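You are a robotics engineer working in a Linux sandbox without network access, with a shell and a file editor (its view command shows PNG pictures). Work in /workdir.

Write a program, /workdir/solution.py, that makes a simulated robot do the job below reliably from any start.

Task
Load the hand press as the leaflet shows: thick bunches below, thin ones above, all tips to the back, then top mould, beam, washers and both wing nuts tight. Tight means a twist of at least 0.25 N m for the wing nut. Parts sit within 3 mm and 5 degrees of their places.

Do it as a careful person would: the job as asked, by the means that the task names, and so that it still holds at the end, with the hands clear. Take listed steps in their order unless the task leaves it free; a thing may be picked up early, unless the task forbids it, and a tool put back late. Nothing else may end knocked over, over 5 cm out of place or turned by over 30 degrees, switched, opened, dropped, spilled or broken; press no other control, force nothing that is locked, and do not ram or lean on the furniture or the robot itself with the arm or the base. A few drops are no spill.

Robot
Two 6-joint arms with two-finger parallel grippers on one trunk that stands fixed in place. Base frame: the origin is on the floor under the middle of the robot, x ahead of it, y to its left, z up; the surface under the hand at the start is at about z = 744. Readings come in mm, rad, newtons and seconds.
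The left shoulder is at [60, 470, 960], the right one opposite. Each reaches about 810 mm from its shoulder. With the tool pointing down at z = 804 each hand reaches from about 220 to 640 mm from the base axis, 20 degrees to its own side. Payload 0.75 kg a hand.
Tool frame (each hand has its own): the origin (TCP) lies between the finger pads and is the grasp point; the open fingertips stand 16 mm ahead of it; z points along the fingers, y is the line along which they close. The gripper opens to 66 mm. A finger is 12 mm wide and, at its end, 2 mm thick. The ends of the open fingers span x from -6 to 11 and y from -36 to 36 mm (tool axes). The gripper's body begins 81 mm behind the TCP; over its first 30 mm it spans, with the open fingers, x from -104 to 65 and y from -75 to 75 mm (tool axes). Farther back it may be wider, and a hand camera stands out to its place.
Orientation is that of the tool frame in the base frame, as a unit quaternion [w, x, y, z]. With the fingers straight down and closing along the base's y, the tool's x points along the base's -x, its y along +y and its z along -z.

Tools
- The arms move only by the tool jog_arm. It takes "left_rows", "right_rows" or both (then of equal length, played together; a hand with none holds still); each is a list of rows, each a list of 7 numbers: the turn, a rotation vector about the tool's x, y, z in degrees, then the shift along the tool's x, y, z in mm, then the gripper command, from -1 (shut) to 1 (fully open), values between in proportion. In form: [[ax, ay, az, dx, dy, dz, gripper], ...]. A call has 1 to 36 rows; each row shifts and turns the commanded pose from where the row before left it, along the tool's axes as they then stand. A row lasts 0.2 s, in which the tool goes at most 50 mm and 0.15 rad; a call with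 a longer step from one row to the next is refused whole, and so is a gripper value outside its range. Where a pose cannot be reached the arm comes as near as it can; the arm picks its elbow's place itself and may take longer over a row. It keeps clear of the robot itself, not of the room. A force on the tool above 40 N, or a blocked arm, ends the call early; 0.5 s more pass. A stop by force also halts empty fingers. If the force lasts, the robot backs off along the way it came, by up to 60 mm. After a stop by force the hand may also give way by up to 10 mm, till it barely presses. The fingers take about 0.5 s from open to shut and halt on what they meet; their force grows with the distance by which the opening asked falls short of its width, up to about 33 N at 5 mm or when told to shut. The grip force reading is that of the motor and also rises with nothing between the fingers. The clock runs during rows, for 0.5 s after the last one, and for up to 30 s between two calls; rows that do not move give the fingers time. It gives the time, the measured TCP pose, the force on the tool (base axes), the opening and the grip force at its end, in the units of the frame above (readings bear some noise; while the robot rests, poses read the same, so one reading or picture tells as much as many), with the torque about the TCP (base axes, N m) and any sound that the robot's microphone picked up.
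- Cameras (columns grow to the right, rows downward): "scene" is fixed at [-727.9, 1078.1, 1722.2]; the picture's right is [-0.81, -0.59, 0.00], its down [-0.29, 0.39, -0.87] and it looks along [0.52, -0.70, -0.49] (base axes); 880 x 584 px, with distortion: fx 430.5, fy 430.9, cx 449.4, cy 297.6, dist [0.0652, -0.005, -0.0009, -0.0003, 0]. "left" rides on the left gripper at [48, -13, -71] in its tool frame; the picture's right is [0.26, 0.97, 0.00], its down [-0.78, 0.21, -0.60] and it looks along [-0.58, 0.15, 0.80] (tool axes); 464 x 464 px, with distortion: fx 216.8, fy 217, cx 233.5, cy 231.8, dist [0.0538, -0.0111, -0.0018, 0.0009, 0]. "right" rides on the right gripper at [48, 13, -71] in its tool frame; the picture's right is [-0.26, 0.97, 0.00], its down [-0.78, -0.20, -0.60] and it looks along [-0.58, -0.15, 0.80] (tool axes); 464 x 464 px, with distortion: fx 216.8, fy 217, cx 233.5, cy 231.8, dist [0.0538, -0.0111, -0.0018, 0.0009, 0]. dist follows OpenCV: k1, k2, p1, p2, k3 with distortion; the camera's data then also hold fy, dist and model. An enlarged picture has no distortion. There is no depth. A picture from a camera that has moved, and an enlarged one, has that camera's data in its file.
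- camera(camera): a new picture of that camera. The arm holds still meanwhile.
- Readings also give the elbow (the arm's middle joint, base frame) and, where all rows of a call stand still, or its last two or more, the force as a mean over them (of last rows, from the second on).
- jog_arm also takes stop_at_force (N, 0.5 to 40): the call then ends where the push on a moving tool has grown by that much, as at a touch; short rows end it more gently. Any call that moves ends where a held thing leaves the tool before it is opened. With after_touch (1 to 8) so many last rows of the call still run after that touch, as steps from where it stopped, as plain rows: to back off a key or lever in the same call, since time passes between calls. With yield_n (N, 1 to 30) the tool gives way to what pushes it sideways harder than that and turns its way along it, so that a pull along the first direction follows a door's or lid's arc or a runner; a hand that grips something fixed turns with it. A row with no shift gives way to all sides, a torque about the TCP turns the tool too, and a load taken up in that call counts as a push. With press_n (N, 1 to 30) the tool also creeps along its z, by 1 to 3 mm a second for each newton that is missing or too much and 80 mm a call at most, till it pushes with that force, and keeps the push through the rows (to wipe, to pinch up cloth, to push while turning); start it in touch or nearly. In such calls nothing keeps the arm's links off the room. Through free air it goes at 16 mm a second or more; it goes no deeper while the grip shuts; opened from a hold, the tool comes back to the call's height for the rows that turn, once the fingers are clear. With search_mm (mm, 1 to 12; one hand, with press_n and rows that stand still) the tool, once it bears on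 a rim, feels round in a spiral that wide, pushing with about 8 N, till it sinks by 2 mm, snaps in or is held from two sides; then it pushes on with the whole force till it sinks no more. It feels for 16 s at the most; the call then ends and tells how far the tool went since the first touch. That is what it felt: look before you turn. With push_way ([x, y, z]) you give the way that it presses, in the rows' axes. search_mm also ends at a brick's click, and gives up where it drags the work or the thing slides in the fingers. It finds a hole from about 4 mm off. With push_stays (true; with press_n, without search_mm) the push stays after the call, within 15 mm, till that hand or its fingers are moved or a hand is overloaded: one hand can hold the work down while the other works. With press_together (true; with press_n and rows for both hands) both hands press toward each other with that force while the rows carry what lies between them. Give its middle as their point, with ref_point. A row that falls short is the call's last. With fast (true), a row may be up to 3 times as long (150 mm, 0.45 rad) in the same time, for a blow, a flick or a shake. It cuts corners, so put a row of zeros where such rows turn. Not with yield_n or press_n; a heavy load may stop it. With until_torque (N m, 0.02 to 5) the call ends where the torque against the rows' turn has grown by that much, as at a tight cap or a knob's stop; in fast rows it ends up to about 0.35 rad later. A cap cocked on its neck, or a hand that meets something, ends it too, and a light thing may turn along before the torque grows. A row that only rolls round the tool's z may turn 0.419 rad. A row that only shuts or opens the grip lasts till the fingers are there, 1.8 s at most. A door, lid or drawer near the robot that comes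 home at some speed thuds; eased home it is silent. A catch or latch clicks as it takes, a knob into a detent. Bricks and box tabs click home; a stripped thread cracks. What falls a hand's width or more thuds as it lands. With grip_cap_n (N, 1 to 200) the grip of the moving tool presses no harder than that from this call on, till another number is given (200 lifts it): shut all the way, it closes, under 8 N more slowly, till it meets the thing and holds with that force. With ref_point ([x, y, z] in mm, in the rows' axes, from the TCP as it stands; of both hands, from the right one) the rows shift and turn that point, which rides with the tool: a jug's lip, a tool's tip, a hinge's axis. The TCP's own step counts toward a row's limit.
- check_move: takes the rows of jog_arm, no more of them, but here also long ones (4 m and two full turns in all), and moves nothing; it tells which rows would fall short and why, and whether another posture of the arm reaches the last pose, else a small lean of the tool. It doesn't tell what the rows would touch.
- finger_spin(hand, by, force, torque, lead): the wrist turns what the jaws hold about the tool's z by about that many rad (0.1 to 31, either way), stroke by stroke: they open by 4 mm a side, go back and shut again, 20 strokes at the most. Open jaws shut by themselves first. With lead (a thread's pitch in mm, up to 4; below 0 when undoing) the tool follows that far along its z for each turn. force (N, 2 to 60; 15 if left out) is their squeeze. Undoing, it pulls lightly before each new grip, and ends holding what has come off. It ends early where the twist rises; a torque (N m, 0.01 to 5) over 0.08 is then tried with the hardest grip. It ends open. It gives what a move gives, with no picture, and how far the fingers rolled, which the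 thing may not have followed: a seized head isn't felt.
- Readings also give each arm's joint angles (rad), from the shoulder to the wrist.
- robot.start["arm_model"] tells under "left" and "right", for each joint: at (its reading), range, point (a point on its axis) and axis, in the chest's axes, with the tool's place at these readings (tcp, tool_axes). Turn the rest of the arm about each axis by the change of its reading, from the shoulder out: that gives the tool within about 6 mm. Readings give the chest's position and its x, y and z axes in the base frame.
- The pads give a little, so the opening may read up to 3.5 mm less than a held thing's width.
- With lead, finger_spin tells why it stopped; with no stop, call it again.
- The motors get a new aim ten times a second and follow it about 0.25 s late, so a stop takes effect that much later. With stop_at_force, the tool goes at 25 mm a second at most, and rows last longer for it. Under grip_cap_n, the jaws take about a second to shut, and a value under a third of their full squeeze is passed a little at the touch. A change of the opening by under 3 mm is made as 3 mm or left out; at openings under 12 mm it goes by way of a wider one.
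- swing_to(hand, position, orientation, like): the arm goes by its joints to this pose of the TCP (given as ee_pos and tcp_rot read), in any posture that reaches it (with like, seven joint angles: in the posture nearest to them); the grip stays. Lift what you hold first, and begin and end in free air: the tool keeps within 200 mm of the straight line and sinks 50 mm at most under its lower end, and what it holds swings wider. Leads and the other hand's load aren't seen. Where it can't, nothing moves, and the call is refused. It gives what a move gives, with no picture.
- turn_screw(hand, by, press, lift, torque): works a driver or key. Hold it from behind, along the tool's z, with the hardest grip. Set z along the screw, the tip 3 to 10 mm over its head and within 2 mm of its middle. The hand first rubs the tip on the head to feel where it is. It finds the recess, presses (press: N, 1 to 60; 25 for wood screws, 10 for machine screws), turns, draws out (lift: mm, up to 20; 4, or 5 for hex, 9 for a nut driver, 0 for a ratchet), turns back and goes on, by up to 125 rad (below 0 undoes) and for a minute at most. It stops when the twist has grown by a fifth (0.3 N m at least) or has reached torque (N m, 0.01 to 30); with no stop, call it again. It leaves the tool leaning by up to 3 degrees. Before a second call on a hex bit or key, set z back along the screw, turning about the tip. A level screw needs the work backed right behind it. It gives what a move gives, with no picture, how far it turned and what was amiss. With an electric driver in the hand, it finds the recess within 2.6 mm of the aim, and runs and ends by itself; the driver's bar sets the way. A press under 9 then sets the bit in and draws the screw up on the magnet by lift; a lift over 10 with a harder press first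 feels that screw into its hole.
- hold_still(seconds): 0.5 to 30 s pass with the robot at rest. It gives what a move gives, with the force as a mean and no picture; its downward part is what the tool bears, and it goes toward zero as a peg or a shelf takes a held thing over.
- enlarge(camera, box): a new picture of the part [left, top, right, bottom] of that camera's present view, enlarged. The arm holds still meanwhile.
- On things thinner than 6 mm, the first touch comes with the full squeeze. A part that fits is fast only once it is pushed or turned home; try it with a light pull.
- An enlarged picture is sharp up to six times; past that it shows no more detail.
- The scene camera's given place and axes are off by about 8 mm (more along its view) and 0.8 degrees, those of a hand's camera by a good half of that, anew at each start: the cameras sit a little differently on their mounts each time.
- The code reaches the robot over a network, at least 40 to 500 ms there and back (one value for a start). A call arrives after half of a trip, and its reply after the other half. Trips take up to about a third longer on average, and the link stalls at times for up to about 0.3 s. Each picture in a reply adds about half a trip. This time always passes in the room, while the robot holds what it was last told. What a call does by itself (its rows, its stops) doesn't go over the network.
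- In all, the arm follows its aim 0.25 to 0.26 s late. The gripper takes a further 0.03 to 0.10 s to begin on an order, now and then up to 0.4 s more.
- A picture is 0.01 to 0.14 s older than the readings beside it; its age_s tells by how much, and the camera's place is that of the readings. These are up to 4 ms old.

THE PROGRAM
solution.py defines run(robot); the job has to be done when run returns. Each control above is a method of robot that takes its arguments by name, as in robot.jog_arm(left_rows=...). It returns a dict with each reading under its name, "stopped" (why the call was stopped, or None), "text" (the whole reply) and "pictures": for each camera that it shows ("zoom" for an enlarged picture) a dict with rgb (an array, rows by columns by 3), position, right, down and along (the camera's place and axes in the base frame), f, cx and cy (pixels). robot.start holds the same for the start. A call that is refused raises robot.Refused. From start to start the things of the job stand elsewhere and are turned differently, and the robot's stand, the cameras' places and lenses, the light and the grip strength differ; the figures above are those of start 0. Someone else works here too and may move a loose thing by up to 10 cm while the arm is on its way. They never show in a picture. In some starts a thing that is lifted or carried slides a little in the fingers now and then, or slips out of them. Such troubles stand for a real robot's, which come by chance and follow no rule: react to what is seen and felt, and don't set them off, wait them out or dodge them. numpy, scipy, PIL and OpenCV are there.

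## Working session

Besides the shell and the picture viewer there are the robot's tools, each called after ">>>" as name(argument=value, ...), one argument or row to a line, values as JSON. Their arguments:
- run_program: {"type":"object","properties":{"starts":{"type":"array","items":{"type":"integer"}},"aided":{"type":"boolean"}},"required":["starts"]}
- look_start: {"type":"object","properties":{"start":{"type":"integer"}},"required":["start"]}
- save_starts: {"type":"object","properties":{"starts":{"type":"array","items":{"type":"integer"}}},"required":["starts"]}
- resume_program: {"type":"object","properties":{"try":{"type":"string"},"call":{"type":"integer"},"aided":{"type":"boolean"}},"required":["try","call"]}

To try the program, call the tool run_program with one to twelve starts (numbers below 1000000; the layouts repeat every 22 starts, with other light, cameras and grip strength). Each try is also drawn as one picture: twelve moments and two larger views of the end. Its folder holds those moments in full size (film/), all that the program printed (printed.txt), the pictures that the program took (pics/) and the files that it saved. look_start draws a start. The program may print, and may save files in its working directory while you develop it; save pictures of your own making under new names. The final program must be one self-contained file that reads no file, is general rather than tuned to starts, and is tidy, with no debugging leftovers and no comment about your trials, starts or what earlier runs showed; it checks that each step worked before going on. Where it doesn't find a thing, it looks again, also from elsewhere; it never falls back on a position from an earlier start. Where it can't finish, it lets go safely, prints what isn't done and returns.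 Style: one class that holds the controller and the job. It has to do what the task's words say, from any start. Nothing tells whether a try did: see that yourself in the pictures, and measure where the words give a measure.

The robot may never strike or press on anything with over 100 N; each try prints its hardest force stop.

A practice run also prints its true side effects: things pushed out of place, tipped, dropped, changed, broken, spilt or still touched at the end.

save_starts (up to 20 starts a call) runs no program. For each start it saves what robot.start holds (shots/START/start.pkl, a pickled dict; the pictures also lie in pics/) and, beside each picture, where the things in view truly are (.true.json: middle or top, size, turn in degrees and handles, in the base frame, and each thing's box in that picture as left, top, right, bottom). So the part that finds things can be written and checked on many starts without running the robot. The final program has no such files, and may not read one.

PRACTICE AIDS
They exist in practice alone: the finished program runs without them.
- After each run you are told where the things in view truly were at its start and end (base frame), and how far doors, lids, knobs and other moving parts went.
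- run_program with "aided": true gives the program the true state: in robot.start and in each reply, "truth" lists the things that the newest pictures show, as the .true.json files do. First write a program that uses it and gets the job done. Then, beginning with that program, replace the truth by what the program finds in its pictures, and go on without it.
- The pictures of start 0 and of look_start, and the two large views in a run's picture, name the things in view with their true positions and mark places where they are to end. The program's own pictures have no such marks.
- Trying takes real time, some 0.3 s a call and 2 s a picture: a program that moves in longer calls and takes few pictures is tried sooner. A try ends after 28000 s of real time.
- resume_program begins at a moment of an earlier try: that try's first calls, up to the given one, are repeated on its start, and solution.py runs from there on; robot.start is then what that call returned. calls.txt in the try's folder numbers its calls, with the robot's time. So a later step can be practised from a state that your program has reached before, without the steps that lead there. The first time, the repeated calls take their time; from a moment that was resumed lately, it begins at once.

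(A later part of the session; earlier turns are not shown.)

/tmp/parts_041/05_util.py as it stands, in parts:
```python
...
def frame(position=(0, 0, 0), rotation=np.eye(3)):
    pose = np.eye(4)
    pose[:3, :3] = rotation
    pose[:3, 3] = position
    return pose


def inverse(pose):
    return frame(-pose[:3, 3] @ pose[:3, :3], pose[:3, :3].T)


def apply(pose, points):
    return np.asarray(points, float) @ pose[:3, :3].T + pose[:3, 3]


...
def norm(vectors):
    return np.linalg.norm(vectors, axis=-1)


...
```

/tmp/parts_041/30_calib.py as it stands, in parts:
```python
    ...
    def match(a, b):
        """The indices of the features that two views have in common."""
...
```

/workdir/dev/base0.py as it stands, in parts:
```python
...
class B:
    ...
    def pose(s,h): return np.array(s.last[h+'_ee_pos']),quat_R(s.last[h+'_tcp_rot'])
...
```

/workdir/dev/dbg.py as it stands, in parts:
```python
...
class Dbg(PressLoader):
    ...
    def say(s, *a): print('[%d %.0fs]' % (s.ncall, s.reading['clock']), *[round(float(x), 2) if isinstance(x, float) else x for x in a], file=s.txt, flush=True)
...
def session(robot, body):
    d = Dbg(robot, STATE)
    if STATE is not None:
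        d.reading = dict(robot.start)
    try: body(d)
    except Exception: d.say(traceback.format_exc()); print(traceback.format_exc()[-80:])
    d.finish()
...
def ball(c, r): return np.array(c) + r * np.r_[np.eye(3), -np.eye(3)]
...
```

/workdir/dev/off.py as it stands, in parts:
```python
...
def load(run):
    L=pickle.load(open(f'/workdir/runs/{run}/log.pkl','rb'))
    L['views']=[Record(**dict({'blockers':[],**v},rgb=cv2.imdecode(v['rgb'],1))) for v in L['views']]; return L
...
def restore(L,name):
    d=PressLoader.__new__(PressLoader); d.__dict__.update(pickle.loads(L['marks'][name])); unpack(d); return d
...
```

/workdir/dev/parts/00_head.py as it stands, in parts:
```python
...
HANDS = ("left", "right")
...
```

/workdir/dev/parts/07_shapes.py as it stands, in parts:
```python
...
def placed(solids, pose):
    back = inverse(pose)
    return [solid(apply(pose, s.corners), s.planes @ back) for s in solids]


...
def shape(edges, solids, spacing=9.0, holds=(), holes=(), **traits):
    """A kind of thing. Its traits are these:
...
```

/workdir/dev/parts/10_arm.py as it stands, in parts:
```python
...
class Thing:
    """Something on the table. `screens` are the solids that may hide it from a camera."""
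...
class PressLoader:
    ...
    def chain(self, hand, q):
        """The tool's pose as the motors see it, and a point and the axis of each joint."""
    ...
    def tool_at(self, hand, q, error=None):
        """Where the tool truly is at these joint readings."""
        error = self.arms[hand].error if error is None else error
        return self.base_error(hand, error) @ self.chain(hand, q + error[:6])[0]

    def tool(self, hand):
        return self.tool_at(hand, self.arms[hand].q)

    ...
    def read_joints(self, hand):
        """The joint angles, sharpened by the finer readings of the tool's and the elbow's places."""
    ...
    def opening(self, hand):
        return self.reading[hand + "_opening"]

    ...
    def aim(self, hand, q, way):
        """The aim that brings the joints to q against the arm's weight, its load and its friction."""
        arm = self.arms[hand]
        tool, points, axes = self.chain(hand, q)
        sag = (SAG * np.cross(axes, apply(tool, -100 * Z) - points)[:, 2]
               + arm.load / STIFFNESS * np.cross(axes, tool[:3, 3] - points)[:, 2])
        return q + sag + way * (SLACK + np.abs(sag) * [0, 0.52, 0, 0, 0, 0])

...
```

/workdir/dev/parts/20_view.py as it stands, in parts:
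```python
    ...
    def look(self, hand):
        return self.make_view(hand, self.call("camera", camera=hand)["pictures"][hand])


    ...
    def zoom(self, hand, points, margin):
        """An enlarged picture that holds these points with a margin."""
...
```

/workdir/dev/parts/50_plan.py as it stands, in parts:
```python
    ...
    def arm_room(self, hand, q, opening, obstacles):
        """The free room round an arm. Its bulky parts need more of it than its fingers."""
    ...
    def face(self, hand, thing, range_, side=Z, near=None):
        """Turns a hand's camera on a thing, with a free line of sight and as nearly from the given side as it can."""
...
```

```bash
cd /workdir/dev; W=220 ./lr 046_start37 575 640; ./w1 046_start37 604 614
```

```text
[578] hold 0.95 145 [0.5 0 -0.4 1.5 -4 -1.1]
[586] over [0.7 0.5 3.3 -0.4 -3.1 2.6]
[587] lower 127.0 [1.2 -0.4 129.3 -9.8 -6.6 9.8] [-0.1, -0.5, 1.4]
[588] lower 109.0 [4.2 0.5 119.1 -35 -16.1 30.5] [-4.2, 3.8, 7.4]
[589] shaken
[590] lower 109.0 [5.3 1.2 116.2 -54.4 -18.9 48.9] [-3.3, 6.3, 3.2]
[591] shaken
[592] lower 109.0 [4.9 1.4 114.9 -60.2 -17 53.6] [-1.7, 4.2, 0.7]
[593] shaken
[594] lower 109.0 [5.6 1.4 114.1 -59.3 -16.2 51.3] [-3.6, 6.8, -2.2]
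[595] shaken
[596] lower 109.0 [5.9 1.7 113.2 -60.5 -13.6 53.4] [1.2, 2.6, -1.0]
[597] lower 95.5 [7.2 1.7 112.4 -53.7 -29.6 45.9] [-5.2, 3.0, 13.7]
[598] shaken
[599] lower 95.5 [8.7 1.5 112.1 -69.6 -33 56.4] [-5.0, 5.1, 10.3]
[600] shaken
[601] lower 95.5 [10.1 1.8 110.9 -72.7 -36.3 58.3] [0.1, 5.7, 7.8]
[602] shaken
[603] lower 95.5 [10.8 1.1 110.7 -90.2 -35.1 71] [2.0, 3.5, 5.0]
[604] shaken
[605] lower 95.5 [7.2 1.4 101.4 -71.2 -20.2 58.6] [1.7, 3.8, -0.9]
[606] STOPPED stopped in row 6 (left hand): the arm was blocked
[606] TROUBLE stopped in row 6 (left hand): the arm was blocked
[614] inspect top mould 0.65 213 [1.75 -0.59 -35.58] 52.16
[620] inspect top mould 0.96 319 [-0.11 -0.03 -0.52] 51.39
[620] plan left 15.87 True [0 -6.78 34.68] [570 164.5 801.3 -78.6 60.8 5.8]
[623] hover 0.96 101 [0.27 0.21 -0.16] [31.66 -0.8]
[625] at grasp [-0.38 -0.45 -0.19 0 0 -0]
[626] shut 25.5 32.6
[631] hold 0.95 168 [-0.5 -0.4 0.5 3.5 1.7 -5.3]
[638] over [0.1 -0.5 2.9 -2.1 0 0.8]
[639] lower 127.0 [-0.5 0.5 126.4 1.6 -0.2 1.3] [1.0, -1.9, 1.0]
[640] lower 109.0 [-0.4 1 108.1 3.3 0.3 4.9] [2.1, -2.3, 1.2]
604 l [-3 7 139] z [0 .8 -.6] q [0.72 .61 1.56 2.03 -.65 -1.39] cmd [3 0 12] F [6 -2 -2] 26.0 top mo:-9.0 
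605 l [-3 7 139] z [0 .8 -.6] q [0.72 .61 1.55 2.03 -.66 -1.4] cmd [-2 -8 9] F [2 4 -1] 26.0 top mo:-8.9 
606 l [-3 6 139] z [0 .8 -.6] q [0.72 .61 1.55 2.03 -.67 -1.36] cmd [0 0 1] F [-4 5 -1] 25.7 top mo:-8.6 STOP
608 l [-5 4 163] z [0 .8 -.7] q [0.72 .56 1.54 2.12 -.71 -1.47] cmd [7 -5 39] F [0 0 -8] 39.6 top mo:-9.0 
609 r [649 -264 299] z [0.1 .1 -1] q [-.11 -.31 2 0 1.31 1.24] cmd [2 1 2] F [8 -1 2] 66.0 
610 l [-64 5 324] z [0.2 .1 -1] q [0.38 .59 .73 .21 1.6 -2.22] cmd [-4 -1 28] F [15 -7 2] 65.8 
611 l [-64 5 324] z [0.2 .1 -1] q [0.38 .59 .73 .21 1.6 -2.23] cmd [-4 -1 22] F [6 -3 -1] 65.8 
613 l [68 -120 281] z [-.3 .6 -.7] q [1.04 .61 1 -.72 1.53 -2.1] cmd [5 0 10] F [2 -3 5] 65.8 
```

```bash
cd /workdir/dev; cat build.py t16.py t19.py; cat off.py; cat parts/20_view.py; cat parts/80_screw.py
```

```text
import sys,glob,pickle,zlib,base64
def source(): return ''.join(open(f).read() for f in sorted(glob.glob('/workdir/dev/parts/*.py')))
if __name__=='__main__':
    s=source()
    if len(sys.argv)>1:
        s+=open('/workdir/dev/dbg.py').read()+'\nSTATE=None\n'
        if len(sys.argv)>2:
            m=pickle.load(open(f'/workdir/runs/{sys.argv[2]}/log.pkl','rb'))['marks'][sys.argv[3]]
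            s+='STATE=%r\n'%base64.b64encode(zlib.compress(m)); print('resume at call',pickle.loads(m)['ncall'])
        s+=open(sys.argv[1]).read()
    compile(s,'solution.py','exec'); open('/workdir/solution.py','w').write(s)
def final():
    import re
    s=''.join(l for l in source().splitlines(True) if '#DBG' not in l)
    return re.sub(r'\n{3,}(    )',r'\n\n\1',re.sub(r'\n{4,}','\n\n\n',s))
LAST=99
def run(robot): session(robot,Dbg.run)
def body(d):
    th=d.middle; goal=d.press.pose@frame((0,0,36)); m=d.plan(th,goal); h=m.pick.hand; d.park(OTHER[h])
    V=d.inspect(h,th,m.pick.over); way=d.plan(th,goal).pick; d.grasp(th,way,V); a=d.arms[h]; G=way.pose@way.hold.pose
    a.held=None; a.load=0
    for deeper in (-3,0,2,4,7,12):
        d.set_grip(h,34,1); d.settle(h,moved(G,7*Z),1,1,3)
        d.glide(h,moved(G,-deeper*Z),3,free=False,rest=1); z0=gap(G,d.tool(h))[2]
        d.set_grip(h,0,1); d.say('deeper',deeper,z0,gap(G,d.tool(h))[2],d.opening(h),d.reading[h+'_wrist_force'],d.tool(h)[:3,2])
    d.set_grip(h,34,1); d.lift(h)
def run(robot): session(robot,body)
"""offline helpers: from off import *"""
import os; os.environ['OPENBLAS_NUM_THREADS']='1'
import build, sys, glob, json, types
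open('/tmp/sol_%d.py'%os.getpid(),'w').write(build.source()); exec(compile(build.source(),'/tmp/sol_%d.py'%os.getpid(),'exec'))
import pickle, time
from plot import *
np.set_printoptions(precision=2,suppress=True,linewidth=200)
def load(run):
    L=pickle.load(open(f'/workdir/runs/{run}/log.pkl','rb'))
    L['views']=[Record(**dict({'blockers':[],**v},rgb=cv2.imdecode(v['rgb'],1))) for v in L['views']]; return L
def fresh(start): return PressLoader(Record(start=start))
def restore(L,name):
    d=PressLoader.__new__(PressLoader); d.__dict__.update(pickle.loads(L['marks'][name])); unpack(d); return d
S12=[0,1,2,3,4,5,6,8,11,12,14,17]
S20=list(range(20))
def survey(s): return load(('006' if s in S12 else '017')+f'_start{s}')
def cal(s):
    L=survey(s); d=fresh(L['start']); V,D=pickle.load(open(f'/tmp/cal{s}.pkl','rb')); d.__dict__.update(D); unpack(d)
    for h in HANDS: d.arms[h].limits=fresh(L['start']).arms[h].limits
    for t in d.of_kind(*SMALL): t.pose=d.grounded(t.shape,t.pose)
    return d,[d.prepare(v) for v in V],L

def overlay(d,v,items,scale=1.0):
    im=cv2.resize(v.rgb[...,::-1],None,fx=scale,fy=scale,interpolation=cv2.INTER_CUBIC if scale>1 else cv2.INTER_AREA)
    for th,pose in items:
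        _,U,N=d.shown_edges(v,th,pose)
        for u in U: cv2.circle(im,tuple(np.round(((u+.5)*scale-.5)*8).astype(int)),6,(255,255,0),-1,cv2.LINE_AA,3)
    return im
def mm(g): return (g * np.repeat([1, 1000], 3)).round(1)
PressLoader.say=lambda s,*a:None
def show(T): return np.r_[T[:3,3],np.degrees(heading(T[:3,0])),T[:2,2]*1000]

def pack(D):
    T = D['things']; ix = lambda v: ('#', T.index(v)) if isinstance(v, Thing) else v
    D = {k: ix(v) for k, v in D.items()}; D['things'] = [{k: ix(v) for k, v in vars(t).items() if k not in ('shape', 'screens')} for t in T]
    D['arms'] = {h: Record(**{k: ix(v) for k, v in vars(a).items()}) for h, a in D['arms'].items()}; return D
def unpack(s):
    s.mishaps=[]
    T = [Thing(t['kind'], t['pose']) for t in s.things]
    for t, u in zip(T, s.things): t.__dict__.update(u)
    s.things = T
    for o in [s, *T, *s.arms.values()]:
        for k, v in list(vars(o).items()):
            if isinstance(v, tuple) and len(v) == 2 and isinstance(v[0], str) and v[0] == '#': setattr(o, k, T[v[1]])
def truth(d,L):
    """true things, shifted into our frame by the big parts"""
    T=L['start']['truth']; names={'middle mould':'middle mould','top mould':'top mould','beam':'press beam'}
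    A=np.array([[t for t in T if t['name']==names[th.kind]][0]['centre'][:2] for th in d.things if th.kind in names]); B=np.array([th.pose[:2,3] for th in d.things if th.kind in names])
    return [dict(t,centre=np.array(t['centre'])+np.r_[(B-A).mean(0),0]) for t in T]
def scene(L,n):
    """the loader with things as at picture n, and that view"""
    d=restore(L,list(L['marks'])[0]); v=[v for v in L['views'] if v.n==n][0]; v=Record(**vars(v)); d.prepare(v)
    for t,(k,p) in zip(d.things,v.things):
        t.pose=p; t.done=k=='press' or (k in LAYERS and d.on_rods(t.shape,p) and abs(p[2,3]-d.table-[z for kk,_,z in STEPS if kk==k][0])<.01)
    e=[e for e in L['log'] if e['n']==n][0]; d.reading=e['r']
    for h in HANDS: d.arms[h].q=e['q'][h]
    return d,v
    # ------------------------------------------------------------------ pictures

    @staticmethod
    def stated_pose(picture):
        axes = np.column_stack([picture["right"], picture["down"], picture["along"]])
        return frame(picture["position"], Rotation.from_matrix(axes).as_matrix())

    @staticmethod
    def optics(picture):
        return Record(focal=np.array([picture["f"], picture.get("fy", picture["f"])]),
                      centre=np.array([picture["cx"], picture["cy"]]) - 0.5,
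                      dist=np.array(picture.get("dist", np.zeros(5)), float))

    def make_view(self, hand, picture):
        """A picture together with the joint readings and the true camera pose that go with it."""
        arm = self.arms[hand]
        pose, points, axes = self.chain(hand, arm.q)
        slopes = np.vstack([np.cross(axes, pose[:3, 3] - points).T, 200 * axes.T])
        drift = gap(pose, self.stated_pose(picture) @ inverse(arm.mount)) * np.repeat([1, 200], 3)
        q = arm.q + np.linalg.solve(slopes.T @ slopes + 900 * np.eye(6), slopes.T @ drift)
        view = Record(hand=hand, q=q, rgb=np.ascontiguousarray(picture["rgb"], np.uint8),
                      opening=self.opening(hand), pose=self.tool_at(hand, q) @ self.mount(hand),
                      blockers=[PLATFORM, *self.arm_solids(OTHER[hand])], **vars(self.optics(picture)))
        return self.prepare(view)

    def prepare(self, view):
        view.blur = max(1.0, np.sqrt(view.focal[0] / 400))
        view.light = cv2.GaussianBlur((view.rgb / np.float32(255)) ** 2, (0, 0), 0.8 * view.blur)
        view.free, view.play = self.past_fingers(view), np.zeros(6)
        return view

    def look(self, hand):
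        return self.make_view(hand, self.call("camera", camera=hand)["pictures"][hand])


    def lens(self, hand):
        """A hand's camera as it stands now, without a picture."""
        return Record(**vars(self.arms[hand].lens), pose=self.tool(hand) @ self.mount(hand))

    def zoom(self, hand, points, margin):
        """An enlarged picture that holds these points with a margin."""
        pixels = self.project(self.lens(hand), np.vstack([points + margin * way for way in (X, -X, Y, -Y, Z, -Z)]))
        low, high = pixels.min(0), pixels.max(0)
        size = max((high - low).max(), PICTURE / 6)
        if size > 0.8 * PICTURE:
            return self.look(hand)
        corner = np.clip((low + high - size) / 2, 0, PICTURE - size)
        reply = self.call("enlarge", camera=hand, box=[int(v) for v in (*corner, *(corner + size))])
        return self.make_view(hand, reply["pictures"]["zoom"])

    @staticmethod
    def project(view, points):
        """The pixels at which points show. Those behind the camera land far outside."""
        local = (np.asarray(points, float) - view.pose[:3, 3]) @ view.pose[:3, :3]
        flat = local[..., :2] / np.maximum(local[..., 2:], 0.05 * norm(local)[..., None] + 1e-6)
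        return PressLoader.distort(view, flat) * view.focal + view.centre

    @staticmethod
    def distort(view, flat):
        k1, k2, p1, p2, _ = view.dist
        x, y = np.moveaxis(np.clip(flat, -1.5, 1.5), -1, 0)
        r2 = np.minimum(x * x + y * y, 2.5)
        return flat * (1 + k1 * r2 + k2 * r2 * r2)[..., None] + np.stack(
            [2 * p1 * x * y + p2 * (r2 + 2 * x * x), 2 * p2 * x * y + p1 * (r2 + 2 * y * y)], -1)

    def undistort(self, view, pixels):
        flat = seen = (np.asarray(pixels, float) - view.centre) / view.focal
        for _ in range(6):
            flat = flat + seen - self.distort(view, flat)
        return flat

    def rays(self, view, pixels):
        flat = self.undistort(view, pixels)
        return unit(flat @ view.pose[:3, :2].T + view.pose[:3, 2])

    def outline(self, view, points):
        """The outline of a convex solid in a view."""
        return cv2.convexHull(np.round(self.project(view, points)).astype(np.int32))

    def past_fingers(self, view):
        """The mask of the pixels that the hand's own fingers leave free."""
        free = np.ones(view.rgb.shape[:2], np.uint8)
        for finger in self.hand_solids(view.pose @ inverse(self.mount(view.hand)), view.opening)[:2]:
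            cv2.fillConvexPoly(free, self.outline(view, finger.corners), 0)
        return cv2.erode(free, np.ones((5, 5), np.uint8), iterations=1 + round(2 * view.blur ** 2),
                         borderValue=0)

    # ------------------------------------------------------------------ screwing

    def easy_steps(self, hand, q, obstacles, opening):
        """Which steps of a joint path are smooth, well within reach and clear of everything."""
        easy = (self.strain(hand, q) < 7) & (q[:, 2] > 0.68)
        easy[easy] = [self.arm_room(hand, k, opening, obstacles) > 1 for k in q[easy]]
        return easy[1:] & easy[:-1] & smooth(q)

    def swing_nut(self, way, height, angle):
        """Turns a held nut about its rod by an angle, or as far as the arm easily can."""
        hand, arm, angles = way.hand, self.arms[way.hand], np.arange(0, angle, 0.05 * np.sign(angle))
        pose = level(way.pose, self.table + height)
        q = self.solve_all(hand, pose @ turns(Z, np.degrees(angles)) @ inverse(arm.hold), arm.q[4])
        easy = self.easy_steps(hand, q, self.obstacles([arm.held]), way.wide)
        easy[:easy.argmax()] = angle < 0
        if count := leading(easy & smooth(q)):
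            self.follow({hand: list(q[:count + 1])}, free=angle > 0)
            way.pose = way.pose @ frame(rotation=rot_z(angles[count]))
        self.say('swing', angles[count], mm(gap(way.pose, arm.held.pose)), self.reading[hand + '_wrist_force'], self.opening(hand))  #DBG

    def start_nut(self, way):
        """Sets a held nut on the tip of its rod and turns it till the thread takes it."""
        self.settle(way.hand, level(way.pose, self.table + ROD_TOP + 11) @ inverse(self.arms[way.hand].hold), 3, 3)
        self.swing_nut(way, ROD_TOP + 11, 1.0)
        self.find_rods(way)
        self.park(OTHER[way.hand])
        self.swing_nut(way, ROD_TOP - 4.5, -2.0)

    def sweeps(self, nut):
        """All clockwise sweeps that a hand can make round a nut, leaning at each step as suits the arm."""
        obstacles, sweeps, ring = self.obstacles([nut]), [], turns(Z, range(360, -1, -4))
        seat = np.r_[nut.pose[:2, 3], self.table + NUT_SEAT]
        for hand, flex, grips in product(HANDS, (1, -1), (NUT_GRIPS, WING_GRIPS)):
            poses = np.array([ring @ hold.pose for hold in grips])
            low, high = ([self.solve_all(hand, frame(seat + up * Z) @ row, flex) for row in poses] for up in (0, HOVER))
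            best = (np.argmin([self.strain(hand, a) + self.strain(hand, b) + 3 * hold.cost
                               for a, b, hold in zip(low, high, grips)], 0), np.arange(len(ring)))
            easy = self.easy_steps(hand, np.array(low)[best], obstacles, OPEN) & smooth(np.array(high)[best])
            runs = np.split(np.arange(2 * len(easy)), np.flatnonzero(~np.tile(easy, 2)) + 1)[1:]
            sweeps += [Record(hand=hand, flex=flex, by_wing=grips is WING_GRIPS, yaws=np.radians(-4 * run),
                              poses=poses[best][run % len(easy)])
                       for run in runs if len(run) > 5 and run[0] < len(ring)]
        if not sweeps:
            raise Trouble("no hand can turn the wing nut")
        return sweeps

    @staticmethod
    def lag(nut, yaw):
        """The angle by which a nut's wings lag behind fingers at this yaw."""
        return wrap(heading(nut.pose[:3, 0]) - yaw - 0.7, np.pi) + 0.7

    def best_stroke(self, nut, most):
        """The sweep, and the step in it, that give the longest turn.

        Fingers on a nut's body have some play before the wings bear on them. Wings that lag by about
        a right angle are caught by their tips, which is the last choice near the seat.
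        """
        options, seated = [], self.slack(nut) < 0.3
        for sweep in nut.sweeps:
            lag, left = self.lag(nut, sweep.yaws), sweep.yaws - sweep.yaws[-1]
            if sweep.by_wing:
                worth = 0.4 * (np.minimum(left + lag, min(most, 0.9)) + 0.1 - lag ** 2) * (np.abs(lag) < 0.1)
            else:
                worth = np.minimum(left - 0.35, most) + np.minimum(lag, 0.6 * seated) - 0.1 * lag ** 2
                trust = np.interp(lag, (1.3, 1.4, 1.68, 1.9), (1, 0.25, 0.25, 0) if seated else (1, 1, 1, 0))
                worth = np.maximum(worth, 0.02) * trust * (lag > -0.3)
            worth /= 1 + 0.6 * self.parked(sweep.hand) + self.ill_fated(frame(nut.pose[:3, 3]) @ sweep.poses) / 6
            for tried, yaw in nut.vain:
                worth[(np.abs(sweep.yaws - yaw) < 0.15) & (tried is sweep)] /= 3
            options.append((worth.max(), sweep, worth.argmax()))
        return max(options, key=lambda option: option[0])[1:]

    @staticmethod
    def wind(nut, angle):
        nut.pose = moved(nut.pose, LEAD * angle * Z, angle * Z)

    def read_nut(self, hand, nut):
        """Measures how far a nut has turned on its rod. Gives the height at which it is seen."""
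        view = self.zoom(hand, apply(nut.pose, nut.shape.skin), 14)
        spread = leeway((0.4, 0.4, 2, 0.005, 0.005, 0.15))
        fit = self.refit(nut, [view], spread=spread)
        if fit.share < 0.75:
            fit = self.refit(nut, [view], nut.pose @ turns(Z, range(0, 180, 15)), spread)
        self.say('nut', fit.share, fit.met, mm(gap(nut.pose, fit.pose)), fit.pose[2, 3] - self.table)  #DBG
        if not self.convincing(nut, fit, 0.15):
            raise Trouble("the wing nut is not on its rod")
        self.wind(nut, wrap(gap(nut.pose, level(fit.pose, 0))[5], np.pi))
        return fit.pose[2, 3]

    def gauge(self, nut):
        """Measures from the side how high a nut stands."""
        hand = self.nearer_hand(nut.middle)
        self.park(OTHER[hand])
        self.face(hand, nut, 120, unit(self.arms[hand].shoulder - nut.middle) + 0.1 * Z)
        nut.pose[2, 3] = self.read_nut(hand, nut)

    def slack(self, nut):
        """How far a nut stands above its seat."""
        return nut.pose[2, 3] - self.table - NUT_SEAT

    def twist(self, hand, nut, tools):
        """Turns a gripped nut clockwise, in short steps near its seat, and tells whether it has got tight."""
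        arm, stops = self.arms[hand], 0
        q = self.solve_all(hand, tools, arm.q[4])
        q = list(q[:leading(smooth([arm.q, *q]))])
        while q and stops < 3:
            count, facing = int(np.clip((self.slack(nut) - 0.4) / LEAD / 0.07, 2, 34)), heading(self.tool(hand)[:3, 1])
            try:
                self.follow({hand: q[:count]}, free=False, rest=1, until_torque=1.5)
            except Trouble:
                count, stops = 2 + np.argmin(norm(q - arm.q)), stops + 1
            self.say('  tw', self.slack(nut), self.reading[hand + "_ft_torque"][2], self.opening(hand), arm.q[2], (self.tool(hand)[:3, 3] - self.tool_at(hand, q[:count][-1])[:3, 3]).round(), self.reading[hand + '_wrist_force'])  #DBG
            q = q[count:]
            self.wind(nut, wrap(heading(self.tool(hand)[:3, 1]) - facing))
            pried = self.opening(hand) > 28 and self.slack(nut) < 0.3
            if self.reading[hand + "_ft_torque"][2] > TIGHT - 0.08 * min(len(nut.vain) + 4 * pried, 4):
                return True
        return False

    def stroke(self, nut, most):
        """Grips a nut, turns it by at most an angle and lets go. Tells whether it is tight."""
        (sweep, first), before = self.best_stroke(nut, most), self.slack(nut)
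        hand, angles = sweep.hand, sweep.yaws[first] - sweep.yaws
        if self.lag(nut, sweep.yaws[first]) > 1.5:
            most = min(most, 0.6)
        tools = np.array([frame(nut.pose[:3, 3] - LEAD * angle * Z) @ pose
                          for angle, pose in zip(angles, sweep.poses) if 0 <= angle <= most])
        self.park(OTHER[hand])
        self.arms[hand].grip = OPEN
        self.travel(hand, self.solve(hand, moved(tools[0], (HOVER - before) * Z), sweep.flex))
        self.settle(hand, tools[0], 2, 1.5, 4)
        firm = before < 0.7
        self.set_grip(hand, 0 if sweep.by_wing else 13 if firm else 16, 1, grip_cap_n=200 if firm else 14)
        lag = np.degrees(wrap(heading(nut.pose[:3, 0]) - sweep.yaws[first] - 0.7, np.pi) + 0.7).round()  #DBG
        o = self.opening(hand)  #DBG
        tight = self.twist(hand, nut, frame(-Z) @ tools)
        o2 = self.opening(hand)  #DBG
        self.set_grip(hand, OPEN, 1, grip_cap_n=200)
        self.lift(hand)
        self.read_nut(hand, nut)
        self.say('stroke', hand, sweep.flex, 'W' * sweep.by_wing, 'lag', lag, np.degrees(np.arccos(-tools[[0, len(tools) // 2, -1], 2, 2])).round(), 4 * len(tools) - 4, o, o2, round(np.degrees((before - self.slack(nut)) / LEAD)), self.slack(nut), tight)  #DBG
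        if before - self.slack(nut) < 0.2 * LEAD:
            nut.vain.append((sweep, sweep.yaws[first]))
        elif before - self.slack(nut) > LEAD:
            nut.vain = []
        return tight

    def screw(self, nut, slack=-np.inf):
        """Runs a nut down till it is tight or stands that far above its seat. Tells whether it has got there."""
        nut.sweeps, nut.vain, gauged = self.sweeps(nut), [], ROD_TOP
        for _ in range(120):
            if self.slack(nut) < gauged - max(1, 0.6 * gauged):
                self.gauge(nut)
                gauged = self.slack(nut)
                self.say('GAUGE', gauged)  #DBG
            before = self.slack(nut)
            if before < slack + 0.1 or self.stroke(nut, (before - slack) / LEAD):
                return True
            if len(nut.vain) > 8 and self.slack(nut) < before + 0.02:
                break
        return False
```

```bash
cd /workdir/dev; cat > t20.py <<'EOF'
def body(d):
    for h,a in d.arms.items():
        a.q=d.read_joints(h); a.command=d.chain(h,d.aim(h,a.q,0))[0]; a.grip=d.opening(h)
    d.top.pose=d.press.pose@frame((0,0,66))
    p=apply(d.press.pose,np.array([120.,0,130]))
    w=Thing('wing nut',frame(p))
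    d.say(apply(inverse(d.press.pose),d.tool('left')[:3,3]),d.opening('left'))
    d.look('left')
    for side in ((1,0.3,0.3),(0.3,1,0.5),(1,-0.6,0.2)):
        try:
            d.face('right',w,200,d.press.pose[:3,:3]@np.array(side)); v=d.zoom('right',ball(p,50),10); d.say(v.n,apply(inverse(d.press.pose),v.pose[:3,3]))
        except Trouble as t: d.say(t)
def run(robot): session(robot,body)
EOF
python3 build.py t20.py 046_start35 13
```

```text
resume at call 548
```

>>> resume_program(
  try="046_start35",
  call=589,
)

```text
start 35: the program ran to its end; ended at 1402 s after 7 calls; force stops 1, the hardest at 62 N; side effects: none; picture: runs/047_start35/film.png
truly, at the start (base frame, mm): middle mould middle [340.0, 139.0, 750.0], turned -80.0 degrees; top mould middle [656.0, 517.0, 754.0], turned 179.0 degrees; press beam middle [396.0, 503.0, 747.0], turned -79.0 degrees; thick bunch middle [625.0, -141.0, 755.0], turned -5.0 degrees; thick bunch middle [622.0, -177.0, 755.0], turned -5.0 degrees; thick bunch middle [619.0, -213.0, 755.0], turned 175.0 degrees; thick bunch middle [620.0, -377.0, 752.0], turned 92.0 degrees; thick bunch middle [613.0, -284.0, 755.0], turned -5.0 degrees; thick bunch middle [463.0, -388.0, 747.0], turned -162.0 degrees; thin bunch middle [381.0, -101.0, 753.0], turned 179.0 degrees; thin bunch middle [380.0, -137.0, 753.0], turned -1.0 degrees; thin bunch middle [380.0, -173.0, 753.0], turned -1.0 degrees; thin bunch middle [379.0, -209.0, 753.0], turned 179.0 degrees; thin bunch middle [378.0, -245.0, 753.0], turned -1.0 degrees; thin bunch middle [306.0, -342.0, 745.0], turned 157.0 degrees; press washer middle [302.0, 463.0, 754.0], turned -88.0 degrees
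truly, at the end (base frame, mm): middle mould middle [542.0, 142.0, 786.0], turned -85.0 degrees; top mould middle [544.0, 143.0, 820.0], turned -84.0 degrees; press beam middle [396.0, 503.0, 747.0], turned -79.0 degrees; press washer middle [302.0, 463.0, 754.0], turned -88.0 degrees; press washer middle [304.0, 408.0, 754.0], turned -88.0 degrees; wing nut middle [310.0, 535.0, 757.0], turned -107.0 degrees; wing nut middle [222.0, 535.0, 749.0], turned -72.0 degrees; hand press leaflet middle [740.0, 172.0, 870.0], turned -86.0 degrees; thin bunch board middle [378.0, -189.0, 744.0], turned -91.0 degrees; thick bunch board middle [617.0, -231.0, 744.0], turned -95.0 degrees
```

```bash
cd /workdir/dev; cat ../runs/047_start35/log.txt; ls ../runs/047_start35/pics; python3 -c "
import cv2,glob,numpy as np
F=sorted(glob.glob('/workdir/runs/047_start35/pics/*.png'))[-4:]
I=[cv2.resize(cv2.imread(f),(600,600)) for f in F]
cv2.imwrite('/tmp/a.png',np.vstack([np.hstack(I[:2]),np.hstack(I[2:])]))"
```

```text
[548 1387s] [ 90.7    1.15 138.21] 58.8
[551 1392s] 551 [348.62  21.75 222.56]
[553 1395s] 553 [303.49  43.94 297.55]
[555 1401s] 555 [ 321.71 -123.87  208.47]
646_left.json
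646_left.png
648_zoom.json
648_zoom.png
650_zoom.json
650_zoom.png
652_zoom.json
652_zoom.png
```

View /tmp/a.png

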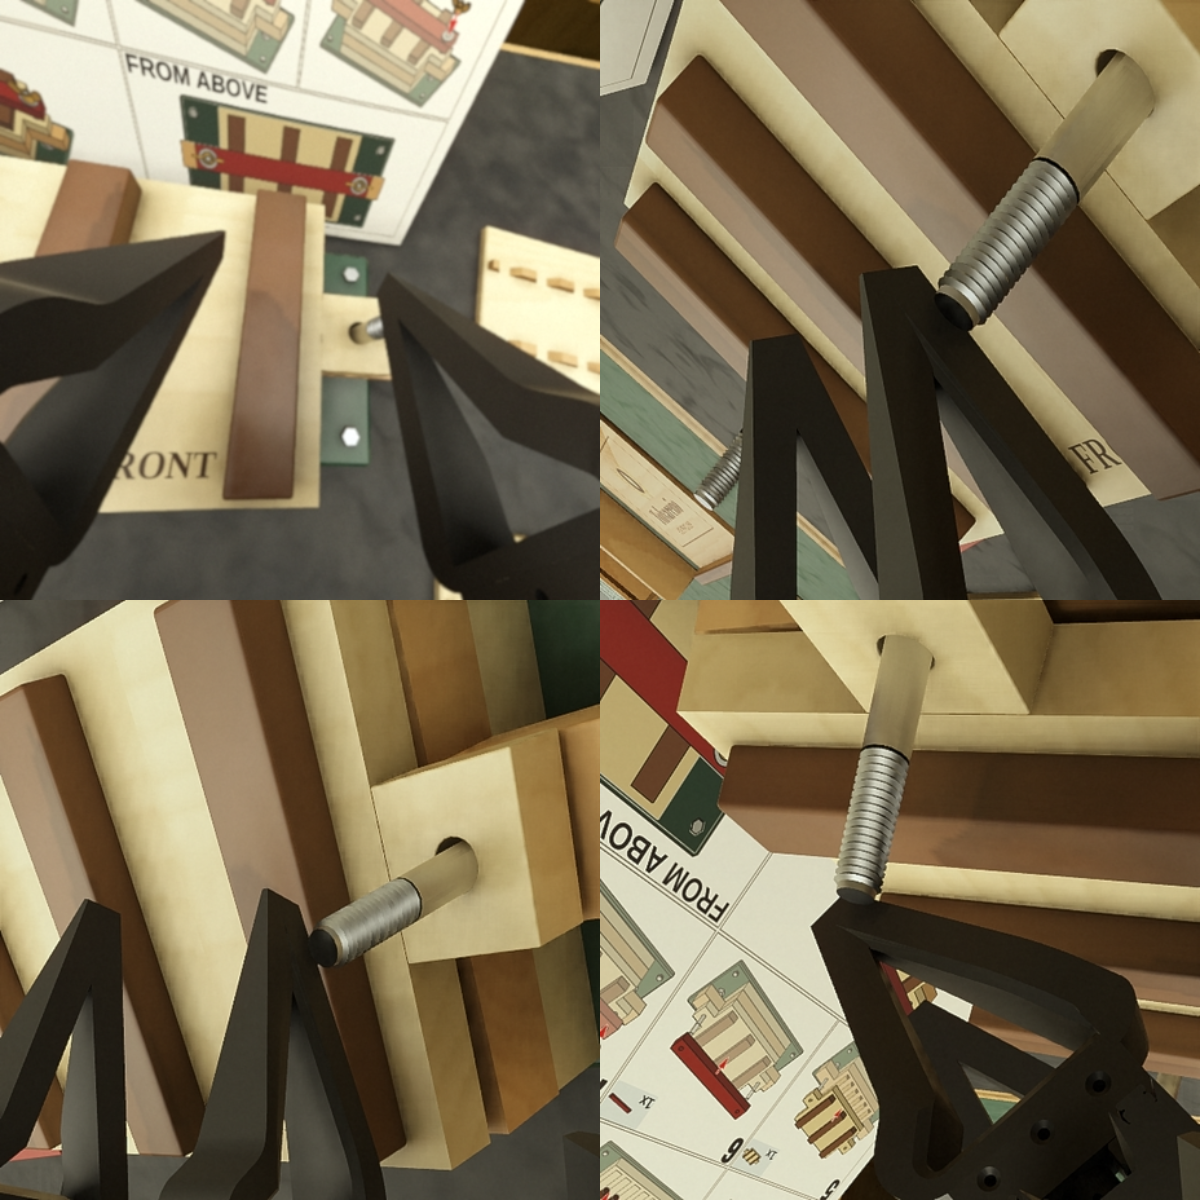

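```bash
cd /workdir/dev; cat > q1.py <<'EOF'
from off import *
for s in sys.argv[1:]:
    L=load(s); d=restore(L,'0'); V={v.n:v for v in L['views']}; out=[]; log=L['log']
    n0=pickle.loads(L['marks']['0'])['ncall']; last=None
    for e in log:
        if e['n'] in V:
            for t,(k,p) in zip(d.things,V[e['n']].things): t.pose=p
        if 'left_ee_pos' not in e['r']: continue
        if last is not None and e['n']>n0:
            for h in HANDS:
                a,b=d.tool_at(h,last['q'][h]),d.tool_at(h,e['q'][h]); o0,o1=last['r'][h+'_opening'],e['r'][h+'_opening']
                if norm((b-a)[:2,3])>25 and e['r'][h+'_grasp_force']<2.5 and last['r'][h+'_grasp_force']<2.5:
                    obs=placed(d.press.shape.solids,d.press.pose)
                    r0,r1=d.arm_room(h,last['q'][h],o0,obs),d.arm_room(h,last['q'][h],max(o0,o1),obs)
                    if r1<4: out.append(f"{e['n']}{h[0]} {o0:.0f}>{o1:.0f} {r0:.0f}>{r1:.0f}")
        last=e
    print(s,'; '.join(out))
EOF
for s in 20 21 23 35 37 41 27 29 31 36 34 24; do ./py q1.py 046_start$s & done; wait; nproc
```

```text
046_start21 59r 28>66 18>2; 192r 28>66 3>-14; 254r 24>66 14>-4
046_start36 272l 28>66 8>-8; 518l 24>66 14>-6
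046_start20 78l 28>28 2>2; 222r 28>66 8>2
046_start31 74l 28>28 2>2
046_start34 76l 28>28 2>2; 222r 28>28 4>4
046_start29 73l 28>28 2>2; 371l 24>24 -2>-2; 601l 42>66 7>-4
046_start41 350l 24>24 -2>-2
046_start23 311r 28>28 4>4; 549r 24>24 3>3; 1124r 66>66 2>2; 1141r 65>66 -3>-3; 1183r 63>66 -3>-3
046_start37 297l 28>66 6>-8; 364l 24>66 9>1
046_start35 77l 28>28 3>3; 141r 28>28 2>2; 181r 28>28 2>2; 358l 24>66 12>3; 592l 57>66 3>3
046_start27 353l 24>66 13>-7; 566l 24>66 12>-1; 595l 24>66 15>-4
046_start24 79l 28>28 2>2; 306l 28>66 14>-2
2
```

```bash
cd /workdir/dev; python3 - <<'EOF'
import glob,re,numpy as np
rows=[]
for f in sorted(glob.glob('/workdir/runs/0[34]*/log.txt')):
    prev=None;kind=''
    for l in open(f):
        if 'inspect' in l: kind=' '.join(l.split()[3:5])
        m=re.match(r'\[(\d+) \S+\] lower (\S+) \[([^\]]*)\]',l)
        if m:
            h=float(m[2]); g=np.array(m[3].split(),float)
            if h==109 and prev is not None and prev[0]>120: rows.append((f.split('/')[3],m[1],kind,prev[0],prev[1][2],g))
            prev=(h,g)
print(len(rows))
for r in rows:
    if r[5][2]>112 or abs(r[5][5])>12: print(*r)
print(np.percentile([r[5][2] for r in rows],[5,50,90,95]))
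EOF
```

```text
123
035_start10 350 middle mould 124.0 126.7 [  1.2  -1.2 112.8  -8.   -4.3  -1.1]
038_start3 1015 top mould 127.0 129.1 [ -0.   -1.4 116.7  28.9 -24.5 -29.2]
041_start12 635 top mould 127.0 123.1 [-1.300e+00  5.000e-01  1.168e+02 -7.900e+00 -8.500e+00  1.000e-01]
041_start8 636 beam 1.0 124.0 126.7 [  1.2  -1.2 113.1  -5.1  -7.    0.3]
046_start20 245 middle mould 127.0 129.1 [ 1.000e-01 -1.000e+00  1.135e+02  2.900e+00 -2.900e+00 -6.600e+00]
046_start37 588 top mould 127.0 129.3 [  4.2   0.5 119.1 -35.  -16.1  30.5]
[104.73 109.3  111.18 111.68]
```

```bash
cd /workdir/dev; ./lr 038_start3 1012 1040 | cut -c1-110; echo; ./lr 041_start12 632 645| cut -c1-110; echo; ./lr 046_start20 243 250| cut -c1-110; echo; for s in 23 41 24; do echo "== $s"; ./lg 046_start$s "^\[" | grep -B3 -A3 "not on its rod" | cut -c1-130; done
```

```text
[1013] over [0.2 0.1 2.7 0.7 2.6 -2.6]
[1014] lower 127.0 [0.2 -0.8 129.1 7.2 -7.9 -7.9] [-1.0, 1.5, 2.3]
[1015] lower 109.0 [0 -1.4 116.7 28.9 -24.5 -29.2] [-6.8, 8.7, 3.3]
[1016] shaken
[1017] lower 95.5 [-1.8 -0.8 92.8 14.2 1.7 -3.1] [-16.7, 20.8, 1.9]
[1018] lower 78.0 [-1.1 -0.9 78.3 4.4 -2 -0.3] [0.9, -3.2, 1.8]
[1019] lower 59.5 [-1.4 0.9 62.4 1 -6.2 3.9] [2.5, -2.6, 1.7]
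[1019] at put 0 [-1.4 0.9 0.4 1 -6.2 3.9] [-56.7 0.27]
[1023] SEAT top mould 0.91 178 0.38 [-0.2 -0.2 -0.1 -3.1 -1.8 4.6]
[1023] MARK 14
[1026] inspect beam 0.94 63 [-0.15 -1.78 -0.22] 0.97 0.0
[1026] plan left 41.64 False [2.54 0 22.94] [511.4 422.7 747.1 -106.2 0.2 0.9]
[1029] hover 1.0 55 [1.14 3.17 -0.03] [-13.79 0.13]
[1031] at grasp [-0.58 -0.22 0.23 0 0.01 -0]
[1032] shut 37.4 23.3
[1037] at put 0 [0.8 0.2 -0.2 6 1.4 -0.4] [-13.65 0.02]

[633] over [2.2 -1.9 5.9 -1.5 -2.8 -1.4]
[634] lower 127.0 [-1.9 0.9 123.1 -4.7 -0.9 -2.4] [7.6, -6.3, -6.7]
[635] lower 109.0 [-1.3 0.5 116.8 -7.9 -8.5 0.1] [-5.7, 6.2, 0.9]
[636] shaken
[637] lower 95.5 [-3.5 -0.7 101.8 -21 -3 5.8] [-15.4, 12.5, 2.4]
[638] shaken
[639] lower 78.0 [-5.4 0.5 83.8 -8 -3 1.8] [-21.5, 18.7, 4.5]
[640] shaken
[641] lower 59.5 [-6.5 -1.1 71.9 -2.9 -12.8 2.8] [-21.5, 15.7, 11.2]
[642] shaken
[643] lower 59.5 [-8 -0.7 66.8 -0.6 -7.9 -2.8] [-20.1, 14.8, 6.5]
[644] shaken
[645] lower 59.5 [-8.3 -0.6 65.5 1 -5.6 2.1] [-24.5, 19.8, 7.9]

[243] over [1.1 0.5 3.7 0.5 -1.1 -0.3]
[244] lower 127.0 [-0.4 -1.1 129.1 2.8 2.7 -5] [-0.7, -0.9, -0.1]
[245] lower 109.0 [0.1 -1 113.5 2.9 -2.9 -6.6] [0.8, 1.0, 1.9]
[246] shaken
[247] lower 95.5 [-0.4 0.7 103.9 4.5 -8.8 -2.8] [-1.7, 1.3, 3.1]
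[248] shaken
[249] lower 95.5 [-1.2 0.1 99.1 6.4 -1.6 -6.9] [-13.7, -16.0, -0.2]
[250] lower 52.0 [-1.3 0.4 56.8 2 1.4 -3.9] [-5.8, -3.9, 2.5]

== 23
[1118] tw -0.21 0.16 11.5 0.83 [-9 15 10] [-12.1, -11.4, 7.9]
[1119] tw -0.25 0.23 11.8 0.75 [-10 17 10] [-14.5, -12.1, 7.5]
[1122] nut 0.61 46 [0.4 0.4 3 -2.2 -0.7 786.3] 121.25
[1122] TROUBLE the wing nut is not on its rod
[1123] STOPPED stopped in row 2 (right hand):  at 40 N
[1126] nut 0.93 84 [0 -0.1 0.2 2.6 -2.1 67.4] 118.44
[1126] GAUGE -0.06
== 41
[982] nut 0.85 73 [-0.4 -0.5 -2.9 0.1 -3.1 -76.6] 118.87
[982] stroke right 1 lag 20.0 [62 40 60] 96 15.5 15.5 100 3.23 False
[984] nut 0.61 50 [0.5 -0.5 -0.4 1.3 2.4 106.5] 121.37
[984] TROUBLE the wing nut is not on its rod
[988] inspect wing nut 0.91 170 [1.04 0.03 -0.19] 51.99
[990] nut 0.94 84 [0 0 0 1.2 -1.4 2.5] 121.49
[990] GAUGE 2.99
--
[1000] stroke left 1 lag 9.0 [62 42 58] 92 14.9 15.5 80 2.66 False
[1006] tw 2.66 -0.08 15.8 0.71 [-2 1 0] [-14.2, -20.1, 3.7]
[1009] nut 0.44 37 [-0.3 -0.7 0 -0.6 -2.5 -198.5] 120.77
[1009] TROUBLE the wing nut is not on its rod
[1014] inspect wing nut 0.88 167 [-0.13 -0.14 0.24] 51.99
[1016] nut 0.94 85 [0 -0.1 -0.3 2.2 -6 -3.8] 120.75
[1016] GAUGE 2.25
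== 24
[1211] tw 4.55 0.09 28.3 0.95 [-1 -1 -6] [-3.5, -2.9, -1.0]
[1212] tw 4.32 0.34 15.5 0.74 [0 0 -3] [-14.1, -19.6, 2.3]
[1215] nut 0.48 41 [-0.6 -1 -3.8 -10.9 1.5 2002.6] 118.93
[1215] TROUBLE the wing nut is not on its rod
[1221] inspect wing nut 0.96 181 [0.16 -0.01 0.62] 44.27
[1223] nut 0.86 79 [0.1 -0.1 -0.1 1.2 -2.6 -6.6] 123.26
[1223] GAUGE 4.76
--
[1301] tw 3.16 -0.14 15.5 0.85 [-1 1 0] [0.3, -0.3, 0.7]
[1302] tw 2.82 0.33 15.5 0.73 [0 0 -2] [-12.9, -18.1, 3.6]
[1305] nut 0.44 30 [-0.3 -0.9 -4.7 -5.9 20.7 -3123.1] 116.59
[1305] TROUBLE the wing nut is not on its rod
[1310] inspect wing nut 0.94 177 [0.03 0.06 -0.37] 44.92
[1312] nut 0.88 81 [0.1 -0.1 0 1.7 -3.3 -1.4] 120.89
[1312] GAUGE 2.39
--
[1331] tw 2.29 -0.19 44.9 0.93 [-2 1 -7] [-15.7, -10.4, -1.2]
[1332] tw 2.2 -0.08 24.6 0.74 [2 1 -4] [-3.4, -9.8, 0.1]
[1335] nut 0.52 33 [0.1 0.9 -4.6 -2.5 -2.9 78.1] 115.85
[1335] TROUBLE the wing nut is not on its rod
[1341] inspect wing nut 0.96 182 [-0.04 -0.1 -0.09] 44.47
[1343] nut 0.86 78 [0 -0.1 -0.1 -0.1 -0.5 2.7] 120.22
[1343] GAUGE 1.72
```

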